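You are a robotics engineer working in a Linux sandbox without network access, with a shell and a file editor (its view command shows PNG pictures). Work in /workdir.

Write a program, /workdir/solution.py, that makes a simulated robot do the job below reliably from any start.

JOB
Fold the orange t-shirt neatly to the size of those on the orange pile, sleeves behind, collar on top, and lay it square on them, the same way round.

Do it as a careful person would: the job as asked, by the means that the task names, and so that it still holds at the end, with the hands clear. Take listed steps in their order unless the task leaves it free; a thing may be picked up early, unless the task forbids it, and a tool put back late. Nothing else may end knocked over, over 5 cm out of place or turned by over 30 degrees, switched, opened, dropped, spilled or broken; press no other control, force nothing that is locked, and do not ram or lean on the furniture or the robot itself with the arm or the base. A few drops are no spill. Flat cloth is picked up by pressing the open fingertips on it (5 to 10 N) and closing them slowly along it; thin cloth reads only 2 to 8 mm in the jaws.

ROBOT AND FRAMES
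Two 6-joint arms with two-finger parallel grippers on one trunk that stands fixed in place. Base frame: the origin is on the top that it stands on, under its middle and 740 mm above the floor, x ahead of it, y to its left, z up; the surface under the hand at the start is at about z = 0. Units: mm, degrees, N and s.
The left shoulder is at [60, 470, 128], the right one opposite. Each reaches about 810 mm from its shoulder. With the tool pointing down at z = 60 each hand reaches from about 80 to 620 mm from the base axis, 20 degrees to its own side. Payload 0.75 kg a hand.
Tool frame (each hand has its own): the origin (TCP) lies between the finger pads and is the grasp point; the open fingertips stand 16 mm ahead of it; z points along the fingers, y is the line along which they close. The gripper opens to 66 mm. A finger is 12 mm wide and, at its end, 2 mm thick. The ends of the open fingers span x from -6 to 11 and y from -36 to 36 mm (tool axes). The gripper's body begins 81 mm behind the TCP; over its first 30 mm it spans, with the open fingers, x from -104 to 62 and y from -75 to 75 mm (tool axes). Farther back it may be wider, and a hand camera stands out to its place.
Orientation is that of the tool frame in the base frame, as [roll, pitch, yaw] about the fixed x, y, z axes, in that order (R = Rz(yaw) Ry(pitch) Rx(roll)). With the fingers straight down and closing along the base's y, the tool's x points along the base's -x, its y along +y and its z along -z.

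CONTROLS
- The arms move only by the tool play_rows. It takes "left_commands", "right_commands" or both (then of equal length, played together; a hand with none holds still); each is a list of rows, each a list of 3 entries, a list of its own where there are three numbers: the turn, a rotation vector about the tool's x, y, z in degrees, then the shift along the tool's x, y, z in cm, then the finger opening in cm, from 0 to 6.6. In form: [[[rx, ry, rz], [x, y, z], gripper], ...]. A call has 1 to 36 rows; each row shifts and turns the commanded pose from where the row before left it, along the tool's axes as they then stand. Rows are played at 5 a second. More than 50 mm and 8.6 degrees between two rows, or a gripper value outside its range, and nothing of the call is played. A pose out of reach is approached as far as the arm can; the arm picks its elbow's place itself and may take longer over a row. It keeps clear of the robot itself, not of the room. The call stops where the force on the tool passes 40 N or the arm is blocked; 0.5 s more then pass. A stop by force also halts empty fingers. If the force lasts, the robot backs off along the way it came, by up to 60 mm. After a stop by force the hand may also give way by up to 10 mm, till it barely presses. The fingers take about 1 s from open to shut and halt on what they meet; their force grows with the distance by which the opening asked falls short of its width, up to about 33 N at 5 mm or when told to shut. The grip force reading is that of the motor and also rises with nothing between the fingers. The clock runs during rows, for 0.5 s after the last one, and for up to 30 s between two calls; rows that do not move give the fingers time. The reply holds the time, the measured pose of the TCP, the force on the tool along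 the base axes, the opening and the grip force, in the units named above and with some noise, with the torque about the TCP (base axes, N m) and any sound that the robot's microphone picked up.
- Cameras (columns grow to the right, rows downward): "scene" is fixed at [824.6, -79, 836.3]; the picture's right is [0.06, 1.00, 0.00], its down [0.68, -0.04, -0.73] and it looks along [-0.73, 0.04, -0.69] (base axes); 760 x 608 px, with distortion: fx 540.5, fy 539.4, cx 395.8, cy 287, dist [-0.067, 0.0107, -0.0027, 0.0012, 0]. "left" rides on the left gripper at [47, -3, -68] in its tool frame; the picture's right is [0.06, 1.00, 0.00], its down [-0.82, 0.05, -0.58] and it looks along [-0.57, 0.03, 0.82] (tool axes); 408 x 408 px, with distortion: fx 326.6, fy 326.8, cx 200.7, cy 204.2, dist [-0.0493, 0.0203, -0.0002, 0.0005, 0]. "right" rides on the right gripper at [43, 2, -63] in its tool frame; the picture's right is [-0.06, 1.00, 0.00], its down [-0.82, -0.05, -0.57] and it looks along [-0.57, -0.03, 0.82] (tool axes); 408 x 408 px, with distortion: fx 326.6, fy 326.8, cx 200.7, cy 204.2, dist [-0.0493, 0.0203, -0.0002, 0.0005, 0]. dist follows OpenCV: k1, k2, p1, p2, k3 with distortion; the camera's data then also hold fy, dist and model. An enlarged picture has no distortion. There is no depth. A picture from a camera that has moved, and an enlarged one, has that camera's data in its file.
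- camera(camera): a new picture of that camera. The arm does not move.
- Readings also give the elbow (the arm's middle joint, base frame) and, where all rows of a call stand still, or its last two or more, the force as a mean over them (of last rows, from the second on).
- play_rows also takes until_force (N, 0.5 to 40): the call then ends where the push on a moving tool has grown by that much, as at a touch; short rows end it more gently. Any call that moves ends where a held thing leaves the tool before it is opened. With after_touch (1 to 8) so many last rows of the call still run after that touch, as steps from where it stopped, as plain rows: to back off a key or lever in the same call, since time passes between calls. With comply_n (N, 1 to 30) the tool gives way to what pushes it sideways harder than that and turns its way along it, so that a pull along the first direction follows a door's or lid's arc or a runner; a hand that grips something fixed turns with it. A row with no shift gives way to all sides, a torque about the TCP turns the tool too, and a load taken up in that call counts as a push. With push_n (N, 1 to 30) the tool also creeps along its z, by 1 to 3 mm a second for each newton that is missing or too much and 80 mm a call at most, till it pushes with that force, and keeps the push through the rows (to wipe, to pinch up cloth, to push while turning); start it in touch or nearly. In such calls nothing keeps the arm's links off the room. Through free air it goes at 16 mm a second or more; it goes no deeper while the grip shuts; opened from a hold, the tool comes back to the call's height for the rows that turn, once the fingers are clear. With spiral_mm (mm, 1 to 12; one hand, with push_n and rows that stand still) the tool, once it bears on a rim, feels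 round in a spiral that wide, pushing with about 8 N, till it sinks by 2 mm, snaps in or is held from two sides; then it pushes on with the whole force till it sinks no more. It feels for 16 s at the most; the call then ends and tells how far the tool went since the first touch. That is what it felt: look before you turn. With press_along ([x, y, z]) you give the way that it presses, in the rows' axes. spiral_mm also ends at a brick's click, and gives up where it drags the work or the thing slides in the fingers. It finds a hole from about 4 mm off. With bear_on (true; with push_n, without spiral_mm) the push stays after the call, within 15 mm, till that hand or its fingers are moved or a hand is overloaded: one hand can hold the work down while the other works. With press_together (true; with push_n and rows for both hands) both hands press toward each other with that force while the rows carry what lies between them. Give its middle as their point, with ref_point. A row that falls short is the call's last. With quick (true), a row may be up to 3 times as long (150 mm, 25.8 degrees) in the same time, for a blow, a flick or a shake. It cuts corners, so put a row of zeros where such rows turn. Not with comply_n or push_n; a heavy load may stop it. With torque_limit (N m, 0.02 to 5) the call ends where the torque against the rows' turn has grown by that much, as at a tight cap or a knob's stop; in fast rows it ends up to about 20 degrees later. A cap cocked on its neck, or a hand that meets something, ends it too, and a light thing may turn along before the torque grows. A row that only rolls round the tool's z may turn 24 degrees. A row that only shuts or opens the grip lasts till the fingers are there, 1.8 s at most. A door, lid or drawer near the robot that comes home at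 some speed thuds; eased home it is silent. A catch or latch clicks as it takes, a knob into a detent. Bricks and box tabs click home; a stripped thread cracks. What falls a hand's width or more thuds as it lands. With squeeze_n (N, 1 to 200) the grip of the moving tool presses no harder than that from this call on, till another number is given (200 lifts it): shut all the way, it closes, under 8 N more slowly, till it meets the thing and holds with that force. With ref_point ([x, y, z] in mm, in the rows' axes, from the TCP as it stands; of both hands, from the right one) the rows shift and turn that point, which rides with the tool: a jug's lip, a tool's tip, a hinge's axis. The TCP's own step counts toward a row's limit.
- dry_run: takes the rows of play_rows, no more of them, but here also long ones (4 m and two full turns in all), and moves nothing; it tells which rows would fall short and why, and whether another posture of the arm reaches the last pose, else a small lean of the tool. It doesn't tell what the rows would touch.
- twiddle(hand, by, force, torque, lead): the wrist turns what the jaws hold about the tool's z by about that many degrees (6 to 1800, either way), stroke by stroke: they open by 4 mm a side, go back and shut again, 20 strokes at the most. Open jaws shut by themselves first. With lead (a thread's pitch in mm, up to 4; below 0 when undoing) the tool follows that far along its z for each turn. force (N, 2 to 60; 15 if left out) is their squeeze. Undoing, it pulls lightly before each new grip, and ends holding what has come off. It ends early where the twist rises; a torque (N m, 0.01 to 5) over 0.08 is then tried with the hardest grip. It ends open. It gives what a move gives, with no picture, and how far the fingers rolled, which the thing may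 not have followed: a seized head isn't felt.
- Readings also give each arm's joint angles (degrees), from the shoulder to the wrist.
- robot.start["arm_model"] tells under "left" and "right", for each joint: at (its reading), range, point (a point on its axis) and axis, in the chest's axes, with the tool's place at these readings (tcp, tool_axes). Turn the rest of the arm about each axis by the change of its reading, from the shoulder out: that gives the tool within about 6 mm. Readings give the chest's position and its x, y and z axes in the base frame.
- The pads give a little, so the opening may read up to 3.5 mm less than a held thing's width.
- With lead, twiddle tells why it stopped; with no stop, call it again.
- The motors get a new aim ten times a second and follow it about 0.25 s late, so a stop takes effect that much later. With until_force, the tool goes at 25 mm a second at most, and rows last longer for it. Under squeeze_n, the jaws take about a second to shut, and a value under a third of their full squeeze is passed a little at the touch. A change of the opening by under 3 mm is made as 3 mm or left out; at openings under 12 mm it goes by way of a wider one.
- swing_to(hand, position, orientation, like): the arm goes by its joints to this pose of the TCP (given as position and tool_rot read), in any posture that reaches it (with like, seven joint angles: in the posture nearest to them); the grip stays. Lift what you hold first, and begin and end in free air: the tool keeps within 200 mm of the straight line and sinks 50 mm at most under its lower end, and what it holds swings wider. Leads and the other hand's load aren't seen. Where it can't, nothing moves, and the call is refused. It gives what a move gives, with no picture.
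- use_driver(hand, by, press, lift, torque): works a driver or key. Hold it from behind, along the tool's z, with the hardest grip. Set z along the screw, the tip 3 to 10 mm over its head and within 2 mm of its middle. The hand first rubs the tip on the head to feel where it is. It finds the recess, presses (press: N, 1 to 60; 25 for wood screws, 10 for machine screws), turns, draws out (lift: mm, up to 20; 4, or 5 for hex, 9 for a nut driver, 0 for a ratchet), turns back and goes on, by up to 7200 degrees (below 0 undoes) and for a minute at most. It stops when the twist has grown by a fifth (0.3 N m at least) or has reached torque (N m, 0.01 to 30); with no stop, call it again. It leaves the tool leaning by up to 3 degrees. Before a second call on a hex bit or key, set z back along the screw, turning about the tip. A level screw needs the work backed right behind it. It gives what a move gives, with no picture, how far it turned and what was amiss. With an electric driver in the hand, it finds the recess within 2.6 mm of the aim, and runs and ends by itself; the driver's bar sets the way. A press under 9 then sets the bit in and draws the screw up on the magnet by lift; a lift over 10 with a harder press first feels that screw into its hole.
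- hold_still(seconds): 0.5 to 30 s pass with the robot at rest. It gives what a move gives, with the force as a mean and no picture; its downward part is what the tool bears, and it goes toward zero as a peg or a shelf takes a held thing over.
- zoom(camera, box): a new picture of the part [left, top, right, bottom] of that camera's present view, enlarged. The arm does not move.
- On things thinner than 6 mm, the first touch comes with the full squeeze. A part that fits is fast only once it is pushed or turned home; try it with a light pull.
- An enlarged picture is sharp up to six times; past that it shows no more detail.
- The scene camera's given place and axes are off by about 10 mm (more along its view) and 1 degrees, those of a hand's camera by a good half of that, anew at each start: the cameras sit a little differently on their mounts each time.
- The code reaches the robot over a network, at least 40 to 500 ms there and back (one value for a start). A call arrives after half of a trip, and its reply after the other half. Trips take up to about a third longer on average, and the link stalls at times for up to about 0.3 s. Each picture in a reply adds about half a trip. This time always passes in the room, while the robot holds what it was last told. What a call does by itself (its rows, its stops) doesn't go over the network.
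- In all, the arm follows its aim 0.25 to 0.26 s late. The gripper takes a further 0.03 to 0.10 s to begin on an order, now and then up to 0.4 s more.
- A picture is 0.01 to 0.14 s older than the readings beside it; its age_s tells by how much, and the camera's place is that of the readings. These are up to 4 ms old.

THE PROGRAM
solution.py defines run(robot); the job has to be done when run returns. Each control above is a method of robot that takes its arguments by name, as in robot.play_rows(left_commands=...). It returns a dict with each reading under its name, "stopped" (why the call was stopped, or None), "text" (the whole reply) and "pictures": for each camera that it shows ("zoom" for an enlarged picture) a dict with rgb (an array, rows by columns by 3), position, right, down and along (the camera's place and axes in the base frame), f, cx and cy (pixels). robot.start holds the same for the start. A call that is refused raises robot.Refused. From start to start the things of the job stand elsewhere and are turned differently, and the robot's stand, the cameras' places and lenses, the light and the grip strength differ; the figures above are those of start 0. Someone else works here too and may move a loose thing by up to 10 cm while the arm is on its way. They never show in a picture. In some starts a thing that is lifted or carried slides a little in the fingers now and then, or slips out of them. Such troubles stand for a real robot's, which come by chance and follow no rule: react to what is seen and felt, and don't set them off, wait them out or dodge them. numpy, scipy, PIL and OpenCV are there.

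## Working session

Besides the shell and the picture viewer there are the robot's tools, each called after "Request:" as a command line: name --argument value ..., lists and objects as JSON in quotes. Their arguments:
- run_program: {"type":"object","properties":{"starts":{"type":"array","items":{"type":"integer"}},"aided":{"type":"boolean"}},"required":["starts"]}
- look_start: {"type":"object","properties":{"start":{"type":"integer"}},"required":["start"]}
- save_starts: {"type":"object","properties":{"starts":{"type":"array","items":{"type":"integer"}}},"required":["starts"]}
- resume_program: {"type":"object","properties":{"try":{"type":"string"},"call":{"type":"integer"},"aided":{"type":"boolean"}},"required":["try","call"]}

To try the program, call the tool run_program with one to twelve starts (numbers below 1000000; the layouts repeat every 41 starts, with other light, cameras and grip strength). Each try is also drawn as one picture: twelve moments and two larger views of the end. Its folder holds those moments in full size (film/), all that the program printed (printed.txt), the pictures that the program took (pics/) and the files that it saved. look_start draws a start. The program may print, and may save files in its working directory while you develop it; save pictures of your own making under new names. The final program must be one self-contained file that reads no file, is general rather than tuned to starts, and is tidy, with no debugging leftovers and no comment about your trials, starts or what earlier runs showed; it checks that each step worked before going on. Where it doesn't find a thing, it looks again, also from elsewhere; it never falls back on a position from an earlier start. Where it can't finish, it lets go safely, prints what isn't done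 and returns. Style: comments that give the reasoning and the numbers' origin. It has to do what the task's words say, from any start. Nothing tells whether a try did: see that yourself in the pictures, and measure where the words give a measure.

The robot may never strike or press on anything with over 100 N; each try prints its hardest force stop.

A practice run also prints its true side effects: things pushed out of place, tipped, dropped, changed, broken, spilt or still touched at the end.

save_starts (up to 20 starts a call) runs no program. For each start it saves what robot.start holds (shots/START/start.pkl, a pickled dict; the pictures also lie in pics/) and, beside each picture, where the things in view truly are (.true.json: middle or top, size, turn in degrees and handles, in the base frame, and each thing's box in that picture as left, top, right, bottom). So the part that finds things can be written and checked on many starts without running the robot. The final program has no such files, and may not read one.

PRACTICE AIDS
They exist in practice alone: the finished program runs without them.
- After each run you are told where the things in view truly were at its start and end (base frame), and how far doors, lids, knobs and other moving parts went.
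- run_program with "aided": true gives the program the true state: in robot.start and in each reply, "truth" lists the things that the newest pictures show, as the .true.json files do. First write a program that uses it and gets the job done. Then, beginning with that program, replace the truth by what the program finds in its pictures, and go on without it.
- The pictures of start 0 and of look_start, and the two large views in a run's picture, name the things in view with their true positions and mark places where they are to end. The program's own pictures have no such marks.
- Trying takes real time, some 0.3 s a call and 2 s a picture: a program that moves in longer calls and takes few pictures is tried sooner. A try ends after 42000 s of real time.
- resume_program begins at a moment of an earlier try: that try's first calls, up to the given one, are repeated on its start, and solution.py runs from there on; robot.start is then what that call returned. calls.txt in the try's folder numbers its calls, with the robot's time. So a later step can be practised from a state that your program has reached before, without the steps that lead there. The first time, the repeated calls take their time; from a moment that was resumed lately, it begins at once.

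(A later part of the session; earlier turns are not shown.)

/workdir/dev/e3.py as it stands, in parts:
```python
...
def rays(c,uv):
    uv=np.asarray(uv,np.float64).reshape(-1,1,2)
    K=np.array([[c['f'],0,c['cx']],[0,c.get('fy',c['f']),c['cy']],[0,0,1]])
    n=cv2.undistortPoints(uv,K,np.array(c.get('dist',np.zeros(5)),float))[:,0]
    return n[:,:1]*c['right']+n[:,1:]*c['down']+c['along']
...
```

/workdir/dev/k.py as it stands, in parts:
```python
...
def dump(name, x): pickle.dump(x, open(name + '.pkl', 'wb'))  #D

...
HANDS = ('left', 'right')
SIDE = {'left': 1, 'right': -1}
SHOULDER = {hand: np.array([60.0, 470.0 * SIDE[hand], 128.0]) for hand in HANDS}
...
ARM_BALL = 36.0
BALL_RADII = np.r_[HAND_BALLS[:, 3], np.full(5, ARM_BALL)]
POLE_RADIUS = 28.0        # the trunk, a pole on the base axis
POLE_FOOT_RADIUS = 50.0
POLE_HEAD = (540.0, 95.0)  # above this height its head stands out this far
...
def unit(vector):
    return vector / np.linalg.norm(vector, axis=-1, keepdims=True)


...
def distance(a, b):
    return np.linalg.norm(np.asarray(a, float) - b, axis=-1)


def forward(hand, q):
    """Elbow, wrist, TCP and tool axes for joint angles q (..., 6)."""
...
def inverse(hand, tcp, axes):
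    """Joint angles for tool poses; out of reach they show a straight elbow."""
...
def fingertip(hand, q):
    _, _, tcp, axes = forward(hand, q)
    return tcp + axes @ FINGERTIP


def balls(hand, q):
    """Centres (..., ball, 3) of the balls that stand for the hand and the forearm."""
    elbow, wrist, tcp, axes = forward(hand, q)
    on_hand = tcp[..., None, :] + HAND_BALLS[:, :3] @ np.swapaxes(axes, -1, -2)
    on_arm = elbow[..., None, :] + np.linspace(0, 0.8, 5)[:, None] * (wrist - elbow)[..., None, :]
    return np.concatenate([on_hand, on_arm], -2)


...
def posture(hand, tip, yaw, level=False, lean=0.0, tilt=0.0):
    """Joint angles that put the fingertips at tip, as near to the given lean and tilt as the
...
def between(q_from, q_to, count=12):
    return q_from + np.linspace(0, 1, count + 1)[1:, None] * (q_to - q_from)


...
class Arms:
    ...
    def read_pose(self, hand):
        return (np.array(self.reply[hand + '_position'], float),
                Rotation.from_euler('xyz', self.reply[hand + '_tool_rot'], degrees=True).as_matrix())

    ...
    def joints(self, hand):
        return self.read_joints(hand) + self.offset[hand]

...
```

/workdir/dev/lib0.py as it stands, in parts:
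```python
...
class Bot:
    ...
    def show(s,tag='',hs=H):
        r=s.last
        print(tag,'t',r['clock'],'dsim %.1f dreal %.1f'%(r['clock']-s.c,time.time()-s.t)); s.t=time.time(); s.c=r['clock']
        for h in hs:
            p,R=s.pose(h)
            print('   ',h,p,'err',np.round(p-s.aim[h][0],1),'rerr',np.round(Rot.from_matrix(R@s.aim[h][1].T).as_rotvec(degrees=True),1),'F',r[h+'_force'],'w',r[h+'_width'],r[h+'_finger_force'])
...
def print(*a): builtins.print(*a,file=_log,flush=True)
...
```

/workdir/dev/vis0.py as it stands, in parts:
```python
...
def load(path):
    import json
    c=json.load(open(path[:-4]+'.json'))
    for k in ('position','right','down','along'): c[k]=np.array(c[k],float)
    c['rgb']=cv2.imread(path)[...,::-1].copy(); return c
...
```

View /tmp/m.png

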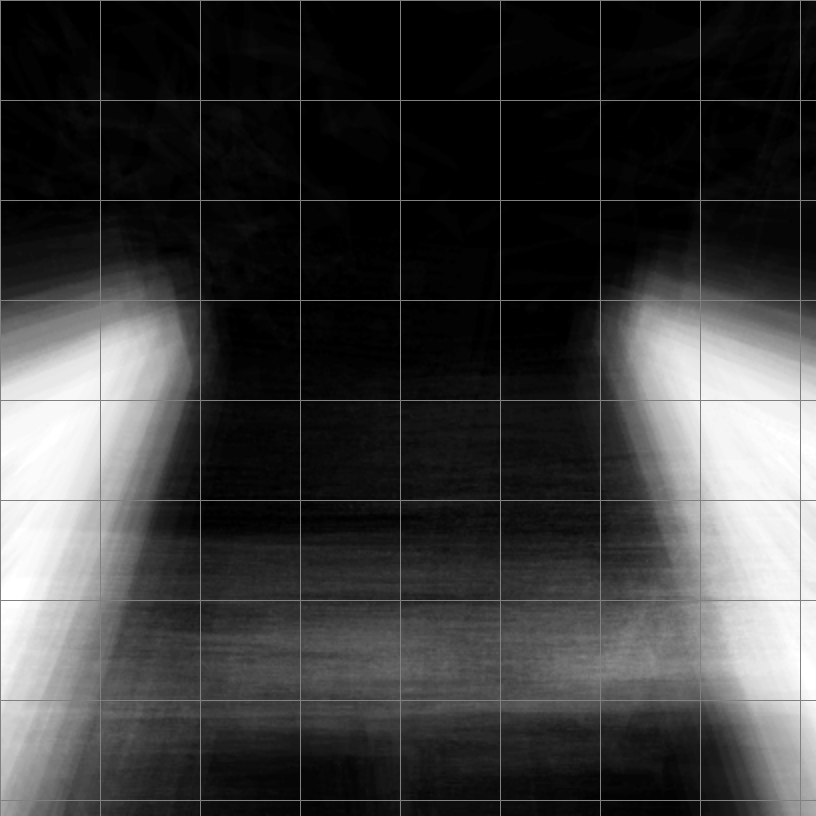

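```bash
cd /workdir/dev; cat > v.py <<'E'


# ---------------------------------------------------------------------------
# Pictures and the map of the table
# ---------------------------------------------------------------------------

CELL = 2.0                     # mm a map cell
MAP_X, MAP_Y = (-200.0, 780.0), (-720.0, 720.0)
CLOTH_Z = 3.0                  # height of cloth that lies flat
# What the left of the open fingers may hide in a hand's picture, in focal lengths from its middle.
FINGER_SHADOW = np.array([[-0.7, -0.19], [-0.35, -0.32], [-0.26, -0.2], [-0.26, 0.0], [-0.44, 0.7], [-0.7, 0.7]])


def plane_grid(x_range, y_range, cell):
    return np.stack(np.meshgrid(np.arange(*x_range, cell), np.arange(*y_range, cell), indexing='ij'), -1)


GRID = plane_grid(MAP_X, MAP_Y, CELL).astype(np.float32)


def lifted(points, z):
    points = np.asarray(points)
    return np.concatenate([points, np.full(points.shape[:-1] + (1,), z, points.dtype)], -1)


def map_value(image, points):
    """A map's values at points of the table, interpolated."""
    cells = (np.asarray(points, float) - (MAP_X[0], MAP_Y[0])) / CELL
    return ndimage.map_coordinates(image, np.moveaxis(cells, -1, 0), order=1, mode='nearest', output=float)


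def disc(mm):
    size = 2 * int(round(mm / CELL)) + 1
    return cv2.getStructuringElement(cv2.MORPH_ELLIPSE, (size, size))


def grown(mask, mm):
    change = cv2.dilate if mm > 0 else cv2.erode
    return change(mask.astype(np.uint8), disc(abs(mm))) > 0


def signed_distance(mask):
    """Distance in mm to the mask's outline, below 0 inside."""
    inside, outside = (cv2.distanceTransform(m.astype(np.uint8), cv2.DIST_L2, 5) for m in (mask, ~mask))
    return CELL * np.where(mask, 0.5 - inside, outside - 0.5)


def polygon_mask(corners):
    cells = (np.asarray(corners) - (MAP_X[0], MAP_Y[0])) / CELL
    mask = np.zeros(GRID.shape[:2], np.uint8)
    return cv2.fillPoly(mask, [np.round(16 * cells[:, ::-1]).astype(np.int32)], 1, shift=4) > 0


def outline(mask):
    """The points of a mask's outline, in order."""
    contours, _ = cv2.findContours(mask.astype(np.uint8), cv2.RETR_EXTERNAL, cv2.CHAIN_APPROX_NONE)
    cells = max(contours, key=len)[:, 0]
    return GRID[cells[:, 1], cells[:, 0]].astype(float)


def area(mask):
    return float(mask.sum()) * CELL**2


def is_orange(rgb):
    """By the ratios of the colours, so that neither light nor shade matters."""
    red, green, blue = np.moveaxis(cv2.GaussianBlur(rgb, (0, 0), 0.8).astype(np.float32), -1, 0)
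    return (red - blue > 0.3 * (red + blue) + 5) & (green > 0.4 * red) & (green < 0.88 * red)


def behind_fingers(x, y):
    """Whether the open fingers may hide the direction (x, y, 1) of a hand's camera."""
    edge = np.interp(y, FINGER_SHADOW[1:5, 1], FINGER_SHADOW[1:5, 0])
    top = np.interp(-np.abs(x), FINGER_SHADOW[:2, 0], FINGER_SHADOW[:2, 1])
    return (-np.abs(x) < edge) & (y > top)


class View:
    """A picture with its camera's place, which calibration may correct."""

    def __init__(self, picture, camera, readings):
        self.rgb, self.camera, self.readings = picture['rgb'], camera, readings
        self.focal = np.array([picture['f'], picture.get('fy', picture['f'])])
        self.middle = np.array([picture['cx'], picture['cy']])
        self.bend = np.array(picture.get('dist', np.zeros(5)), float)
        self.given_position = np.array(picture['position'], float)
        self.given_axes = np.array([picture['right'], picture['down'], picture['along']], float).T
        self.position, self.axes = self.given_position, self.given_axes
        self.joints = dict(readings)

    def corrected(self, errors):
        """The camera's place for its errors: six joint offsets, a turn and a shift on the mount."""
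        slip = Rotation.from_rotvec(errors[6:9], degrees=True).as_matrix()
        if self.camera not in HANDS:
            return self.given_position + self.given_axes @ errors[9:], self.given_axes @ slip
        _, _, tcp, axes = forward(self.camera, self.readings[self.camera] + np.array([np.zeros(6), errors[:6]]))
        change = axes[1] @ axes[0].T
        position = tcp[1] + change @ (self.given_position + self.given_axes @ errors[9:] - tcp[0])
        return position, change @ self.given_axes @ slip

    def correct(self, errors):
        self.position, self.axes = self.corrected(errors[self.camera])
        self.joints = {hand: self.readings[hand] + errors[hand][:6] for hand in HANDS}
        return self

    def pixels(self, points):
        """Where points of the room show; far off the picture for those that cannot show."""
        local = (points - self.position.astype(points.dtype)) @ self.axes.astype(points.dtype)
        depth = np.maximum(local[..., 2], 1)
        x, y = local[..., 0] / depth, local[..., 1] / depth
        k1, k2, p1, p2 = map(float, self.bend[:4])
        r2 = np.minimum(x * x + y * y, 4)
        scale = 1 + k1 * r2 + k2 * r2 * r2
        bent = np.stack([x * scale + 2 * p1 * x * y + p2 * (r2 + 2 * x * x),
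                         y * scale + p1 * (r2 + 2 * y * y) + 2 * p2 * x * y], -1)
        return np.where((r2 < 1.5)[..., None], bent * self.focal + self.middle, -1e4).astype(np.float32)

    def sample(self, image, points):
        at = self.pixels(points)
        return cv2.remap(image, at[..., 0], at[..., 1], cv2.INTER_LINEAR)

    def unhidden(self):
        """1 for the pixels that the robot does not cover, else 0."""
        rows, columns = self.rgb.shape[:2]
        clear = np.zeros((rows, columns), np.uint8)
        clear[2:-2, 2:-2] = 1
        if self.camera in HANDS:
            x, y = np.moveaxis((plane_grid((0, columns), (0, rows), 1) - self.middle) / self.focal, -1, 0)
            clear[behind_fingers(x, y).T] = 0
        parts = [([0, 0, z], POLE_RADIUS - 6) for z in range(90, 560, 12)]
        parts += [([0, 0, z], POLE_FOOT_RADIUS - 8) for z in (30, 60)] + [([0, 0, 620], POLE_HEAD[1])]
        for hand in HANDS:
            elbow = forward(hand, self.joints[hand])[0]
            parts += [(point, ARM_BALL) for point in between(SHOULDER[hand], elbow)]
            parts += [(SHOULDER[hand] - [0, 0, down], 70) for down in (0, 70)]
            if hand != self.camera:
                parts += zip(balls(hand, self.joints[hand]), BALL_RADII + 8)
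                parts.append((fingertip(hand, self.joints[hand]), 42))
        for centre, radius in parts:
            centre = np.array(centre, float)
            depth = (centre - self.position) @ self.axes[:, 2]
            at = self.pixels(centre)
            if depth > radius and at[0] > -1e3:
                cv2.circle(clear, (int(at[0]), int(at[1])), int(self.focal[0] * radius / depth), 0, -1)
        return clear


class TableMap:
    """The views laid onto a level plane and averaged; steep and near views count most."""

    def __init__(self, views=(), z=CLOTH_Z, pile=None):
        self.z, self.pile, self.views = z, pile, []
        self.weight = np.zeros(GRID.shape[:2], np.float32)
        self.sums = np.zeros(GRID.shape[:2] + (4,), np.float32)
        for view in views:
            self.add(view)

    def add(self, view):
        points = lifted(GRID, self.z)
        clear = view.unhidden()
        if self.pile is not None:
            box = view.pixels(self.pile.box(margin=3))
            if box.min() > -1e3:
                cv2.fillConvexPoly(clear, cv2.convexHull(box.astype(np.int32)), 0)
        reach = distance(points, view.position).astype(np.float32)
        weight = (view.sample(clear.astype(np.float32), points) > 0.99) * (
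            (view.position[2] - self.z) / reach)**8 * (400 / reach)**2
        layers = np.dstack([view.rgb, is_orange(view.rgb)]).astype(np.float32)
        self.weight += weight
        self.sums += weight[..., None] * view.sample(layers, points)
        self.views.append(view)

    @property
    def known(self):
        return self.weight > 0.01

    @property
    def colour(self):
        return self.sums[..., :3] / np.maximum(self.weight, 1e-9)[..., None]

    @property
    def orange(self):
        return self.known & (self.sums[..., 3] > 0.5 * self.weight)

    def far_edge(self):
        """The x at which the light table top ends, at the dark floor or at a dark back rail."""
        grey = np.where(self.known & ~grown(self.orange, 25), self.colour.mean(-1), np.nan)
        grey = grey[:, np.abs(GRID[0, :, 1]) < 340]
        step = int(16 / CELL)
        ratios = grey[step:] / grey[:-step]
        seen = np.isfinite(ratios).sum(1)
        drops = ((ratios < 0.82).sum(1) > 0.5 * seen) & (seen > 30) & (GRID[step:, 0, 0] > 160)
        return float(GRID[step:, 0, 0][drops][0]) if drops.any() else None
E
cat > c.py <<'E'


# ---------------------------------------------------------------------------
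# Calibration: the joint readings are off by some degrees, the cameras sit loosely on their mounts
# ---------------------------------------------------------------------------

CAMERAS = HANDS + ('scene',)
# How large the errors are likely to be: joint offsets and turn on the mount in degrees,
# shift on the mount in mm (most along the view).
ERROR_SIZES = {'left': np.array([1.5, 0.5, 0.5, 3, 1.5, 2.5, 0.4, 0.4, 0.4, 3, 3, 8]),
               'scene': np.array([0, 0, 0, 0, 0, 0, 0.7, 0.7, 0.7, 6, 6, 14])}
ERROR_SIZES['right'] = ERROR_SIZES['left']
FEATURE_Z, FEATURE_CELL = 35.0, 0.8  # about the height of the heap and the pile


def cloth_features(view, centre):
    """Spots of the cloth's mottle and creases round centre: rough place, ray (camera axes), look."""
    points = lifted(plane_grid((-170, 170), (-170, 170), FEATURE_CELL) + centre, FEATURE_Z)
    # Seen as from above, the same spot looks alike from any side.
    image = view.sample(view.rgb, points)
    cloth = cv2.morphologyEx(is_orange(image).astype(np.uint8), cv2.MORPH_CLOSE, np.ones((41, 41)))
    cloth &= cv2.erode(view.sample(view.unhidden(), points), np.ones((21, 21)))
    if cloth.sum() < 5000:
        return None
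    grey = cv2.cvtColor(image, cv2.COLOR_RGB2GRAY)
    sift = cv2.SIFT_create(contrastThreshold=0.008)
    spots = list({spot.pt: spot for spot in sift.detect(grey, cloth) if spot.size > 3.5}.values())
    if len(spots) < 8:
        return None
    for spot in spots:
        spot.angle = 0
    spots, looks = sift.compute(grey, spots)
    places = lifted(points[0, 0, :2] + FEATURE_CELL * np.array([spot.pt[::-1] for spot in spots]), FEATURE_Z)
    return places, unit(places - view.position) @ view.axes, np.sqrt(looks / looks.sum(1, keepdims=True))


def matched_rays(views, centres):
    """Pairs of rays to the same spot: the two views' numbers and the two rays."""
    pairs = []
    for centre in centres:
        features = [(i, found) for i, view in enumerate(views) if (found := cloth_features(view, centre))]
        for n, (i, (places_i, rays_i, looks_i)) in enumerate(features):
            for j, (places_j, rays_j, looks_j) in features[:n]:
                unlike = 2 - 2 * looks_i @ looks_j.T
                unlike[distance(places_i[:, None], places_j) > 80] = 9
                best, ranked = unlike.argmin(1), np.sort(unlike, 1)
                sure = np.nonzero((ranked[:, 0] < np.minimum(0.55 * ranked[:, 1], 0.25))
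                                  & (unlike.argmin(0)[best] == np.arange(len(best))))[0]
                if len(sure) >= 6:
                    pairs += [(i, j, rays_i[k], rays_j[best[k]]) for k in sure[::1 + len(sure) // 50]]
    return [np.array(column) for column in zip(*pairs)]


def ray_gaps(poses, first, second, rays_first, rays_second):
    """By how many mm each pair of rays misses, and where it comes closest."""
    positions, axes = (np.array(part) for part in zip(*poses))
    a = np.einsum('nij,nj->ni', axes[first], rays_first)
    b = np.einsum('nij,nj->ni', axes[second], rays_second)
    across, base = np.cross(a, b), positions[second] - positions[first]
    sine = np.linalg.norm(across, axis=1) + 1e-6
    along = (np.cross(base, b) * across).sum(1) / sine**2
    return (base * across).sum(1) / sine, positions[first] + along[:, None] * a


def fit_errors(views, pairs):
    """The cameras' errors that make the rays meet, and the gaps that remain."""
    def unpack(sizes):
        return {camera: ERROR_SIZES[camera] * part for camera, part in zip(CAMERAS, sizes.reshape(3, 12))}

    def gaps(sizes):
        errors = unpack(sizes)
        return ray_gaps([view.corrected(errors[view.camera]) for view in views], *pairs)[0]

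    def misfit(sizes, tolerance):
        # False matches must not pull, so large gaps count less and less.
        gap = gaps(sizes) / tolerance
        return np.r_[0.5 * tolerance * np.sign(gap) * np.sqrt(np.log1p(gap**2)), sizes]

    sizes = np.zeros(36)
    for tolerance in (10, 3, 1):
        sizes = least_squares(misfit, sizes, args=(tolerance,), max_nfev=12).x
    return unpack(sizes), np.abs(gaps(sizes))
E
cat > t.py <<'E'
exec(open('k.py').read()+open('v.py').read()+open('c.py').read())
import sys
rng=np.random.default_rng(0)
for st in (17,18,33,19):
    D=pickle.load(open(f'../runs/007_start{st}/calib.pkl','rb')); T=D[-1]['truth']; cs=[np.array(t['centre'][:2]) for t in T[:2]]
    park={h:posture(h,np.array([300,440.*SIDE[h],264]),0.) for h in HANDS}
    V=[View(d['c'],d['h'],{**park,**({d['h']:inverse(d['h'],*d['p'])} if 'p' in d else {})}) for d in D]
    t=time.time(); P=matched_rays(V,cs); t1=time.time(); E,g=fit_errors(V,P); print(st,len(g),'gap',np.median(g).round(2),(g<1.5).mean().round(2),'time',round(t1-t,1),round(time.time()-t1,1))
    for h in CAMERAS: print('  ',E[h])
    pts={h:np.array([posture(h,np.array([x,y*SIDE[h],0.]),yw,True) for x,y,yw in [(200,100,0),(450,100,0),(300,300,0),(300,0,-60*SIDE[h]),(400,-50,-60*SIDE[h]),(150,200,-90*SIDE[h])]]) for h in HANDS}
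    for n in (6,9):
      for k in range(3):
        sub=[V[-1]]
        for h in HANDS: c=[v for v in V if v.camera==h]; sub+=[c[i] for i in rng.permutation(len(c))[:n]]
        P=matched_rays(sub,cs); E2,g=fit_errors(sub,P)
        print('   n',n,len(g),[np.abs(fingertip(h,pts[h]+E2[h][:6])-fingertip(h,pts[h]+E[h][:6])).max(0) for h in HANDS],'mount',[E2[h][9:]-E[h][9:] for h in HANDS])
    pickle.dump(E,open(f'/tmp/E{st}.pkl','wb'))
E
time python3 t.py
```

```text
17 17102 gap 0.61 0.83 time 7.4 8.5
   [ 1.   0.1 -0.4 -4.4 -0.7  2.   0.4 -0.   0.1  1.8  2.3  1.4]
   [-2.   0.1 -0.4  3.4  2.3  0.  -0.1 -0.1 -0.1  3.2  3.6  5.8]
   [-0.  -0.  -0.   0.   0.  -0.   0.9 -0.5  1.  -0.7  3.1 -0.3]
   n 6 1916 [array([1.5, 1.7, 4.9]), array([0.7, 0.5, 4.3])] mount [array([ 1.3, -0.9,  0. ]), array([ 1. ,  0.2, -0.2])]
   n 6 1566 [array([2.2, 1. , 3.5]), array([2.6, 1.3, 2.1])] mount [array([ 0.2, -0.9,  2.3]), array([ 0.5, -0.7,  1.1])]
   n 6 1698 [array([0.6, 0.5, 4.4]), array([0.3, 0.5, 1.9])] mount [array([ 0.7, -1.4,  0.6]), array([-0.2,  1.7, -1. ])]
   n 9 4237 [array([0.5, 0.9, 2. ]), array([0.9, 1. , 5.6])] mount [array([-2. ,  0.6, -2. ]), array([-0.5,  0.3,  0.7])]
   n 9 2799 [array([1.7, 1.9, 3.8]), array([2.6, 3.5, 6.4])] mount [array([-1.3,  1.1, -2.1]), array([-0.1,  0.2,  0.8])]
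   n 9 2474 [array([2.2, 2.6, 5.5]), array([3.3, 3.3, 4. ])] mount [array([0.5, 2.7, 1.5]), array([0.1, 0.4, 0.3])]
18 14412 gap 0.58 0.83 time 7.5 7.1
   [-1.8  0.5 -0.2  4.2 -1.7  1.9  0.4  0.3  0.1  1.   0.4 -8.6]
   [ 0.4  0.4 -0.2 -2.7  0.1 -0.6 -0.3 -0.2 -0.3 -0.3  3.5 16.9]
   [ 0.   0.  -0.  -0.   0.   0.   0.2 -0.8  0.6 -5.9  7.4 -2.4]
   n 6 1358 [array([1. , 0.6, 2.4]), array([1.1, 1.6, 1.1])] mount [array([ 1. , -0.4, -0. ]), array([ 0.2, -1.3, -0.3])]
   n 6 1102 [array([0.1, 0.2, 1. ]), array([0.2, 0.3, 0.2])] mount [array([-0.1, -0.2,  2.2]), array([-0.5, -0.2, -0.6])]
   n 6 1006 [array([0.4, 0.3, 2.7]), array([1.4, 1.7, 1.8])] mount [array([-1.3, -2.4,  0.3]), array([-0.6, -0.8, -1. ])]
   n 9 2786 [array([1.2, 1. , 2.2]), array([0.9, 1.3, 0.9])] mount [array([ 1.9, -0.2, -0.1]), array([ 0.2,  0.5, -1. ])]
   n 9 2584 [array([1.2, 1.9, 0.3]), array([0.2, 0.7, 0.6])] mount [array([0.4, 0.2, 0.1]), array([-1.2, -2.7,  0.9])]
   n 9 2379 [array([1. , 0.5, 0.5]), array([0.3, 0.3, 0.1])] mount [array([ 0.2, -1.2,  0.5]), array([-1.2,  0.6,  0.6])]
33 18640 gap 0.39 0.9 time 6.9 6.8
   [-1.8  0.8 -0.6  4.1 -0.7 -0.5 -0.1  0.2  0.1  2.8  4.   9.9]
   [-0.1  0.6 -0.4 -1.9  1.7  0.7  0.   0.2  0.1  4.2 -2.5 -0.3]
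   [ 0.  -0.   0.  -0.  -0.  -0.   0.2 -0.   0.3 -7.6 -1.7 21.3]
   n 6 1614 [array([0.6, 0.7, 1.7]), array([1.1, 0.8, 0.3])] mount [array([ 0.6, -0.1,  0.9]), array([-0.3, -0.2, -0.3])]
   n 6 1629 [array([0.3, 0.4, 1.4]), array([0.7, 0.9, 0.8])] mount [array([-0.1, -0.4,  1.1]), array([ 0.7,  1.2, -0.4])]
   n 6 1723 [array([0.8, 0.6, 2.2]), array([0.6, 0.8, 0.7])] mount [array([ 0. , -0.3, -0.3]), array([-1.2, -0.2, -1. ])]
   n 9 3332 [array([0.8, 0.6, 1.8]), array([1.3, 1.5, 1.4])] mount [array([-0.3, -0.6,  0.7]), array([ 0.2, -0.1,  1. ])]
   n 9 3044 [array([0.3, 0.3, 0.5]), array([0.4, 0.5, 0.8])] mount [array([ 0.6, -0.3, -0. ]), array([ 0.7,  0. , -0.7])]
   n 9 2834 [array([1.3, 1.5, 1.7]), array([1.1, 1.7, 0.7])] mount [array([-0.5, -1.7,  0.5]), array([-0.5,  0.6, -0.4])]
19 18426 gap 0.46 0.86 time 6.6 8.6
   [-0.7  0.3 -0.5  2.4  1.   4.7 -0.7 -0.2 -0.  -3.2 -2.1 -8.6]
   [ 0.7  0.1  0.  -2.6  1.4  0.5  0.2  0.5  0.3  2.7  0.5 -6.4]
   [ 0.   0.   0.  -0.  -0.   0.  -0.1 -0.   0.1 -7.   1.8 25.4]
   n 6 1799 [array([1. , 2. , 2.4]), array([1.4, 1.7, 1.5])] mount [array([-0.8,  0.6,  0.1]), array([ 1.9, -1.8,  1.7])]
   n 6 1077 [array([2. , 2.8, 0.9]), array([1.8, 2.2, 2.4])] mount [array([0.4, 3.5, 0.4]), array([ 0.1, -0.7,  3.2])]
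   n 6 1502 [array([4.8, 5. , 1.1]), array([1.7, 2.2, 0.5])] mount [array([2.2, 3.1, 0.5]), array([ 0.9, -1.6,  1.1])]
   n 9 3146 [array([1.1, 0.6, 0.8]), array([0.4, 0.4, 0.6])] mount [array([0.5, 1.7, 2.4]), array([0.5, 0.2, 1. ])]
   n 9 3793 [array([1.4, 1.2, 1.1]), array([0.9, 1.2, 0.6])] mount [array([-0.3,  0.3, -0.1]), array([0.6, 1. , 0.9])]
   n 9 2331 [array([1. , 0.9, 1.9]), array([0.7, 0.3, 0.1])] mount [array([-0.4, -0.5,  1.8]), array([-0.3, -0.7, -0.2])]
real	2m33.257s
user	2m57.526s
sys	0m13.763s
```

```bash
cd /workdir; ls -la . dev runs | head -100; cat dev/k.py
```

```text
.:
total 40
drwxr-xr-x  7 agent agent 4096 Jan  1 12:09 .
drwxr-xr-x 22 root  root  4096 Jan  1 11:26 ..
drwxr-xr-x  2 agent agent 4096 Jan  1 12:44 dev
drwxr-xr-x  2 agent agent 4096 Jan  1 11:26 pics
drwxr-xr-x 24 agent agent 4096 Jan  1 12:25 runs
drwxr-xr-x 42 agent agent 4096 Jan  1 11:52 shots
-rw-r--r--  1 agent agent 6852 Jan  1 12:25 solution.py
drwxr-xr-x  3 agent agent 4096 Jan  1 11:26 start0

dev:
total 84
drwxr-xr-x 2 agent agent  4096 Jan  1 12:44 .
drwxr-xr-x 7 agent agent  4096 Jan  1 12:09 ..
-rw-r--r-- 1 agent agent  2487 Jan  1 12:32 ba.py
-rw-r--r-- 1 agent agent  4189 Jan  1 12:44 c.py
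-rw-r--r-- 1 agent agent  1221 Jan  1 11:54 e1.py
-rw-r--r-- 1 agent agent  1001 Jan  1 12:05 e2.py
-rw-r--r-- 1 agent agent  3495 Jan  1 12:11 e3.py
-rw-r--r-- 1 agent agent  1473 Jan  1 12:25 e4.py
-rw-r--r-- 1 agent agent 12660 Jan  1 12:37 k.py
-rw-r--r-- 1 agent agent  5379 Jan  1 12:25 lib0.py
-rw-r--r-- 1 agent agent     0 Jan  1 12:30 log.txt
-rw-r--r-- 1 agent agent  2097 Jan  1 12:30 sfm.py
-rw-r--r-- 1 agent agent  1313 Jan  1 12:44 t.py
-rw-r--r-- 1 agent agent  8644 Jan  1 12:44 v.py
-rw-r--r-- 1 agent agent  1887 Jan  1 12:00 vis0.py

runs:
total 96
drwxr-xr-x 24 agent agent 4096 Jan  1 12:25 .
drwxr-xr-x  7 agent agent 4096 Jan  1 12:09 ..
drwxr-xr-x  4 agent agent 4096 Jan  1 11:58 003_start8
drwxr-xr-x  4 agent agent 4096 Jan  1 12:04 004_start11
drwxr-xr-x  4 agent agent 4096 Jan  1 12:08 005_start11
drwxr-xr-x  4 agent agent 4096 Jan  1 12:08 005_start17
drwxr-xr-x  4 agent agent 4096 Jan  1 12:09 005_start18
drwxr-xr-x  4 agent agent 4096 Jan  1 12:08 005_start21
drwxr-xr-x  4 agent agent 4096 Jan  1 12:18 006_start0
drwxr-xr-x  4 agent agent 4096 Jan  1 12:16 006_start11
drwxr-xr-x  4 agent agent 4096 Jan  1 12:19 006_start12
drwxr-xr-x  4 agent agent 4096 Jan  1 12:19 006_start17
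drwxr-xr-x  4 agent agent 4096 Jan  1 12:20 006_start18
drwxr-xr-x  4 agent agent 4096 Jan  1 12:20 006_start19
drwxr-xr-x  4 agent agent 4096 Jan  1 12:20 006_start21
drwxr-xr-x  4 agent agent 4096 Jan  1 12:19 006_start33
drwxr-xr-x  4 agent agent 4096 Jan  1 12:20 006_start35
drwxr-xr-x  4 agent agent 4096 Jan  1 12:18 006_start38
drwxr-xr-x  4 agent agent 4096 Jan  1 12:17 006_start6
drwxr-xr-x  4 agent agent 4096 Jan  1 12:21 006_start8
drwxr-xr-x  4 agent agent 4096 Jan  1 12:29 007_start17
drwxr-xr-x  4 agent agent 4096 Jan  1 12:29 007_start18
drwxr-xr-x  4 agent agent 4096 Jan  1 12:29 007_start19
drwxr-xr-x  4 agent agent 4096 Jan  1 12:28 007_start33
import cv2
import numpy as np
from scipy import ndimage
from scipy.optimize import least_squares, minimize
from scipy.spatial.transform import Rotation
import pickle, time  #D
_log = open('log.txt', 'a')  #D
np.set_printoptions(precision=1, suppress=True, linewidth=200)  #D
def log(*a): print(*a, file=_log, flush=True)  #D
def dump(name, x): pickle.dump(x, open(name + '.pkl', 'wb'))  #D

# ---------------------------------------------------------------------------
# The arms
# ---------------------------------------------------------------------------

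HANDS = ('left', 'right')
SIDE = {'left': 1, 'right': -1}
SHOULDER = {hand: np.array([60.0, 470.0 * SIDE[hand], 128.0]) for hand in HANDS}
# Link lengths, the upper arm's kink and the joint ranges, as in arm_model.
UPPER_ARM, FOREARM, HAND, KINK = 305.9, 300.0, 199.7, 11.2
# The ranges are cut by the 5 degrees that a reading may be off. The elbow stays bent and
# the wrist on one side of straight, so that the arm never passes a singular posture.
JOINT_MIN = np.array([-170.0, -99.0, 24.0, -120.0, 14.0, -169.0])
JOINT_MAX = np.array([170.0, 67.0, 172.0, 120.0, 121.0, 169.0])
FINGERTIP = np.array([2.5, 0.0, 16.0])  # middle of the fingers' ends, tool frame
FULLY_OPEN = 66.0
# Balls (x, y, z, radius; tool frame) round the finger rail, the motor, the camera,
# the wrist and the fingers.
HAND_BALLS = np.array([[0, 55, -100, 28], [0, -55, -100, 28], [-72, 0, -100, 36], [42, 0, -82, 28],
                       [0, 0, -120, 42], [0, 0, -195, 45], [0, 0, -40, 30]], float)
ARM_BALL = 36.0
BALL_RADII = np.r_[HAND_BALLS[:, 3], np.full(5, ARM_BALL)]
POLE_RADIUS = 28.0        # the trunk, a pole on the base axis
POLE_FOOT_RADIUS = 50.0
POLE_HEAD = (540.0, 95.0)  # above this height its head stands out this far
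ARM_FOOT_RADIUS = 120.0
ROOM_HALF_WIDTH = 535.0   # a wall may stand just beyond either arm's foot
ROW_MM, ROW_DEGREES = 48.0, 8.3  # just under what play_rows allows for a row


def turn(axis, degrees):
    """Rotation matrices about the x (0), y (1) or z (2) axis."""
    angle = np.radians(np.asarray(degrees, float))
    i, j = (axis + 1) % 3, (axis + 2) % 3
    matrix = np.zeros(angle.shape + (3, 3))
    matrix[..., axis, axis] = 1
    matrix[..., i, i] = matrix[..., j, j] = np.cos(angle)
    matrix[..., j, i] = np.sin(angle)
    matrix[..., i, j] = -np.sin(angle)
    return matrix


def unit(vector):
    return vector / np.linalg.norm(vector, axis=-1, keepdims=True)


def heading(vector):
    return np.degrees(np.arctan2(vector[1], vector[0]))


def toward(degrees):
    return np.array([np.cos(np.radians(degrees)), np.sin(np.radians(degrees))])


def left_of(vector):
    return np.array([-vector[1], vector[0]])


def wrap(degrees):
    return (degrees + 180) % 360 - 180


def distance(a, b):
    return np.linalg.norm(np.asarray(a, float) - b, axis=-1)


def forward(hand, q):
    """Elbow, wrist, TCP and tool axes for joint angles q (..., 6)."""
    waist = turn(2, q[..., 0])
    elbow = SHOULDER[hand] + UPPER_ARM * (waist @ turn(1, q[..., 1] + KINK))[..., 2]
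    forearm = waist @ turn(1, q[..., 1] + q[..., 2])
    wrist = elbow + FOREARM * forearm[..., 2]
    axes = forearm @ turn(2, q[..., 3]) @ turn(1, q[..., 4]) @ turn(2, q[..., 5])
    return elbow, wrist, wrist + HAND * axes[..., 2], axes


def inverse(hand, tcp, axes):
    """Joint angles for tool poses; out of reach they show a straight elbow."""
    wrist = tcp - HAND * axes[..., 2] - SHOULDER[hand]
    span = np.clip(np.linalg.norm(wrist, axis=-1), 20, UPPER_ARM + FOREARM - 1e-6)
    waist = np.degrees(np.arctan2(wrist[..., 1], wrist[..., 0]))
    upper = np.degrees(np.arctan2(np.hypot(wrist[..., 0], wrist[..., 1]), wrist[..., 2])
                       - np.arccos((UPPER_ARM**2 + span**2 - FOREARM**2) / (2 * UPPER_ARM * span)))
    bend = np.degrees(np.arccos((span**2 - UPPER_ARM**2 - FOREARM**2) / (2 * UPPER_ARM * FOREARM)))
    rest = np.swapaxes(turn(2, waist) @ turn(1, upper + bend), -1, -2) @ axes
    wrist_angles = np.degrees([np.arctan2(rest[..., 1, 2], rest[..., 0, 2]),
                               np.arccos(np.clip(rest[..., 2, 2], -1, 1)),
                               np.arctan2(rest[..., 2, 1], -rest[..., 2, 0])])
    return np.stack([waist, upper - KINK, bend + KINK, *wrist_angles], -1)


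def fingertip(hand, q):
    _, _, tcp, axes = forward(hand, q)
    return tcp + axes @ FINGERTIP


def balls(hand, q):
    """Centres (..., ball, 3) of the balls that stand for the hand and the forearm."""
    elbow, wrist, tcp, axes = forward(hand, q)
    on_hand = tcp[..., None, :] + HAND_BALLS[:, :3] @ np.swapaxes(axes, -1, -2)
    on_arm = elbow[..., None, :] + np.linspace(0, 0.8, 5)[:, None] * (wrist - elbow)[..., None, :]
    return np.concatenate([on_hand, on_arm], -2)


def allowed(hand, q):
    """Within the joint ranges and clear of the pole, the arm's foot, the table and the walls."""
    centres = balls(hand, q)
    x, y, z = np.moveaxis(centres, -1, 0)
    pole = np.where(z + BALL_RADII > POLE_HEAD[0], POLE_HEAD[1], POLE_RADIUS)
    foot = np.hypot(x - SHOULDER[hand][0], y - SHOULDER[hand][1])
    return (((q >= JOINT_MIN) & (q <= JOINT_MAX)).all(-1)
            & (np.hypot(x, y) > pole + BALL_RADII + 12).all(-1)
            & (np.abs(y) + BALL_RADII < np.where(z > 250, ROOM_HALF_WIDTH, ROOM_HALF_WIDTH + 25)).all(-1)
            & (foot > 85 + BALL_RADII)[..., :len(HAND_BALLS)].all(-1)
            & (z > BALL_RADII + 6)[..., :len(HAND_BALLS) - 1].all(-1))


def apart(q_left, q_right):
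    """Whether the two arms stay clear of each other."""
    gaps = distance(balls('left', q_left)[..., :, None, :], balls('right', q_right)[..., None, :, :])
    return (gaps > BALL_RADII[:, None] + BALL_RADII + 12).all((-1, -2))


def tool_axes(yaw, lean=0.0, tilt=0.0):
    """Fingers down, closing across the heading yaw; lean swings them toward that heading
    (the fingertips stay level), tilt to its left."""
    return turn(2, yaw) @ turn(0, tilt) @ turn(1, -np.asarray(lean, float)) @ np.diag([-1.0, 1.0, -1.0])


def posture(hand, tip, yaw, level=False, lean=0.0, tilt=0.0):
    """Joint angles that put the fingertips at tip, as near to the given lean and tilt as the
    arm allows, or None. With level, the tilt is kept exactly."""
    leans, tilts = np.meshgrid(np.arange(-55.0, 56, 5) if level else np.arange(-80.0, 81, 5),
                               [0.0] if level else np.arange(-70.0, 71, 7))
    leans, tilts = leans.ravel(), tilts.ravel()
    axes = tool_axes(yaw, leans, tilt + tilts)
    q = inverse(hand, tip - axes @ FINGERTIP, axes)
    # A nearly straight elbow follows poorly, so some lean is the smaller evil.
    cost = (leans - lean)**2 + 2 * tilts**2 + 2 * np.maximum(42 - q[:, 2], 0)**2
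    within = np.nonzero(((q >= JOINT_MIN) & (q <= JOINT_MAX)).all(1))[0]
    good = within[allowed(hand, q[within])]
    return q[good[np.argmin(cost[good])]] if len(good) else None


def between(q_from, q_to, count=12):
    return q_from + np.linspace(0, 1, count + 1)[1:, None] * (q_to - q_from)


class Blocked(Exception):
    """A move was stopped or fell short."""


class Arms:
    """Moves the arms by true joint angles: the readings plus the offsets from calibration."""

    def __init__(self, robot):
        self.robot = robot
        self.reply = robot.start
        self.offset = {hand: np.zeros(6) for hand in HANDS}
        self.commanded = {hand: self.read_pose(hand) for hand in HANDS}
        self.opening = {hand: min(FULLY_OPEN, robot.start[hand + '_width']) for hand in HANDS}
        self.park = {hand: posture(hand, np.array([300.0, 420.0 * SIDE[hand], 270.0]), 0.0) for hand in HANDS}

    def read_pose(self, hand):
        return (np.array(self.reply[hand + '_position'], float),
                Rotation.from_euler('xyz', self.reply[hand + '_tool_rot'], degrees=True).as_matrix())

    def read_joints(self, hand):
        # The pose is read more finely than the joint angles are.
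        return inverse(hand, *self.read_pose(hand))

    def joints(self, hand):
        return self.read_joints(hand) + self.offset[hand]

    def aim(self, hand):
        return inverse(hand, *self.commanded[hand]) + self.offset[hand]

    def tip(self, hand):
        return fingertip(hand, self.joints(hand))

    def width(self, hand):
        return self.reply[hand + '_width']

    def play(self, steps, quick=False):
        """steps: a list of (aims, opening, pace). aims gives some hands joint angles, opening
        is in mm for these hands (None keeps it) and pace is the longest shift of a row."""
        hands = [hand for hand in HANDS if any(hand in aims for aims, _, _ in steps)]
        now = {hand: self.aim(hand) for hand in hands}
        poses = {hand: [self.commanded[hand]] for hand in hands}
        openings = {hand: [] for hand in hands}
        scale = 3 if quick else 1
        for aims, opening, pace in steps:
            goal = {**now, **aims}
            count = max(self._row_count(hand, now[hand], goal[hand], min(pace, ROW_MM * scale), ROW_DEGREES * scale)
                        for hand in hands)
            for hand in hands:
                if opening is not None and hand in aims:
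                    self.opening[hand] = opening
                _, _, tcp, axes = forward(hand, between(now[hand], goal[hand], count) - self.offset[hand])
                poses[hand] += zip(tcp, axes)
                openings[hand] += [self.opening[hand]] * count
            now = goal
        total = len(openings[hands[0]])
        for first in range(0, total, 36):
            last = min(first + 36, total)
            rows = {hand + '_commands': [self._row(poses[hand][i], poses[hand][i + 1], openings[hand][i])
                                         for i in range(first, last)] for hand in hands}
            t0, c0 = time.time(), self.reply['clock']  #D
            self.reply = self.robot.play_rows(**rows, **({'quick': True} if quick else {}))
            trouble = self.reply['stopped'] or next((key for key in self.reply if 'out of reach' in key), None)
            for hand in hands:
                self.commanded[hand] = self.read_pose(hand) if trouble else poses[hand][last]
            log('  play t=%.1f rows %d sim %.1f real %.0f' % (self.reply['clock'], last - first, self.reply['clock'] - c0, time.time() - t0), *['%s tip %s err %s F %s w %.1f/%.0f' % (h[0], self.tip(h), self.read_pose(h)[0] - poses[h][last][0], np.array(self.reply[h + '_force']), self.width(h), self.reply[h + '_finger_force']) for h in hands])  #D
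            if trouble:
                log('TROUBLE', trouble, self.reply.get(trouble))  #D
                raise Blocked(trouble)

    @staticmethod
    def _row_count(hand, q_from, q_to, mm, degrees):
        parts = 8
        _, _, tcp, axes = forward(hand, np.vstack([q_from, between(q_from, q_to, parts)]))
        shifts = distance(tcp[1:], tcp[:-1])
        turns = np.degrees(Rotation.from_matrix(np.swapaxes(axes[:-1], 1, 2) @ axes[1:]).magnitude())
        return max(1, int(np.ceil(parts * max(shifts.max() / mm, turns.max() / degrees))))

    @staticmethod
    def _row(before, after, opening):
        turned = Rotation.from_matrix(before[1].T @ after[1]).as_rotvec(degrees=True)
        shift = before[1].T @ (after[0] - before[0])
        return [turned.tolist(), (shift / 10).tolist(), float(opening) / 10]

    def route(self, hand, goal, floor=110.0):
        """Postures that lead the empty hand to goal, high over the table, or None."""
        start = self.aim(hand)
        others = self.aim('left' if hand == 'right' else 'right')
        lowest = min(floor, fingertip(hand, start)[2] - 8, fingertip(hand, goal)[2] - 8)
        raised = [np.r_[q[0], -12, 75, q[3:]] for q in (start, goal)]
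        for stops in ([goal], [raised[1], goal], [*raised, goal], [self.park[hand], goal],
                      [raised[0], self.park[hand], raised[1], goal]):
            path = np.vstack([between(a, b) for a, b in zip([start] + stops, stops)])[1:]
            pair = (path, others) if hand == 'left' else (others, path)
            if allowed(hand, path).all() and apart(*pair).all() and fingertip(hand, path)[:, 2].min() > lowest:
                return stops
        return None

    def travel(self, hand, goal, opening=FULLY_OPEN):
        stops = self.route(hand, goal)
        if stops is None:
            return False
        if len(stops) > 1 or np.abs(goal - self.aim(hand)).max() > 0.5:
            self.play([({hand: q}, opening, ROW_MM) for q in stops])
        return True

    def go_park(self, hand):
        if not self.travel(hand, self.park[hand]):
            self.play([({hand: self.park[hand]}, FULLY_OPEN, ROW_MM)])
```

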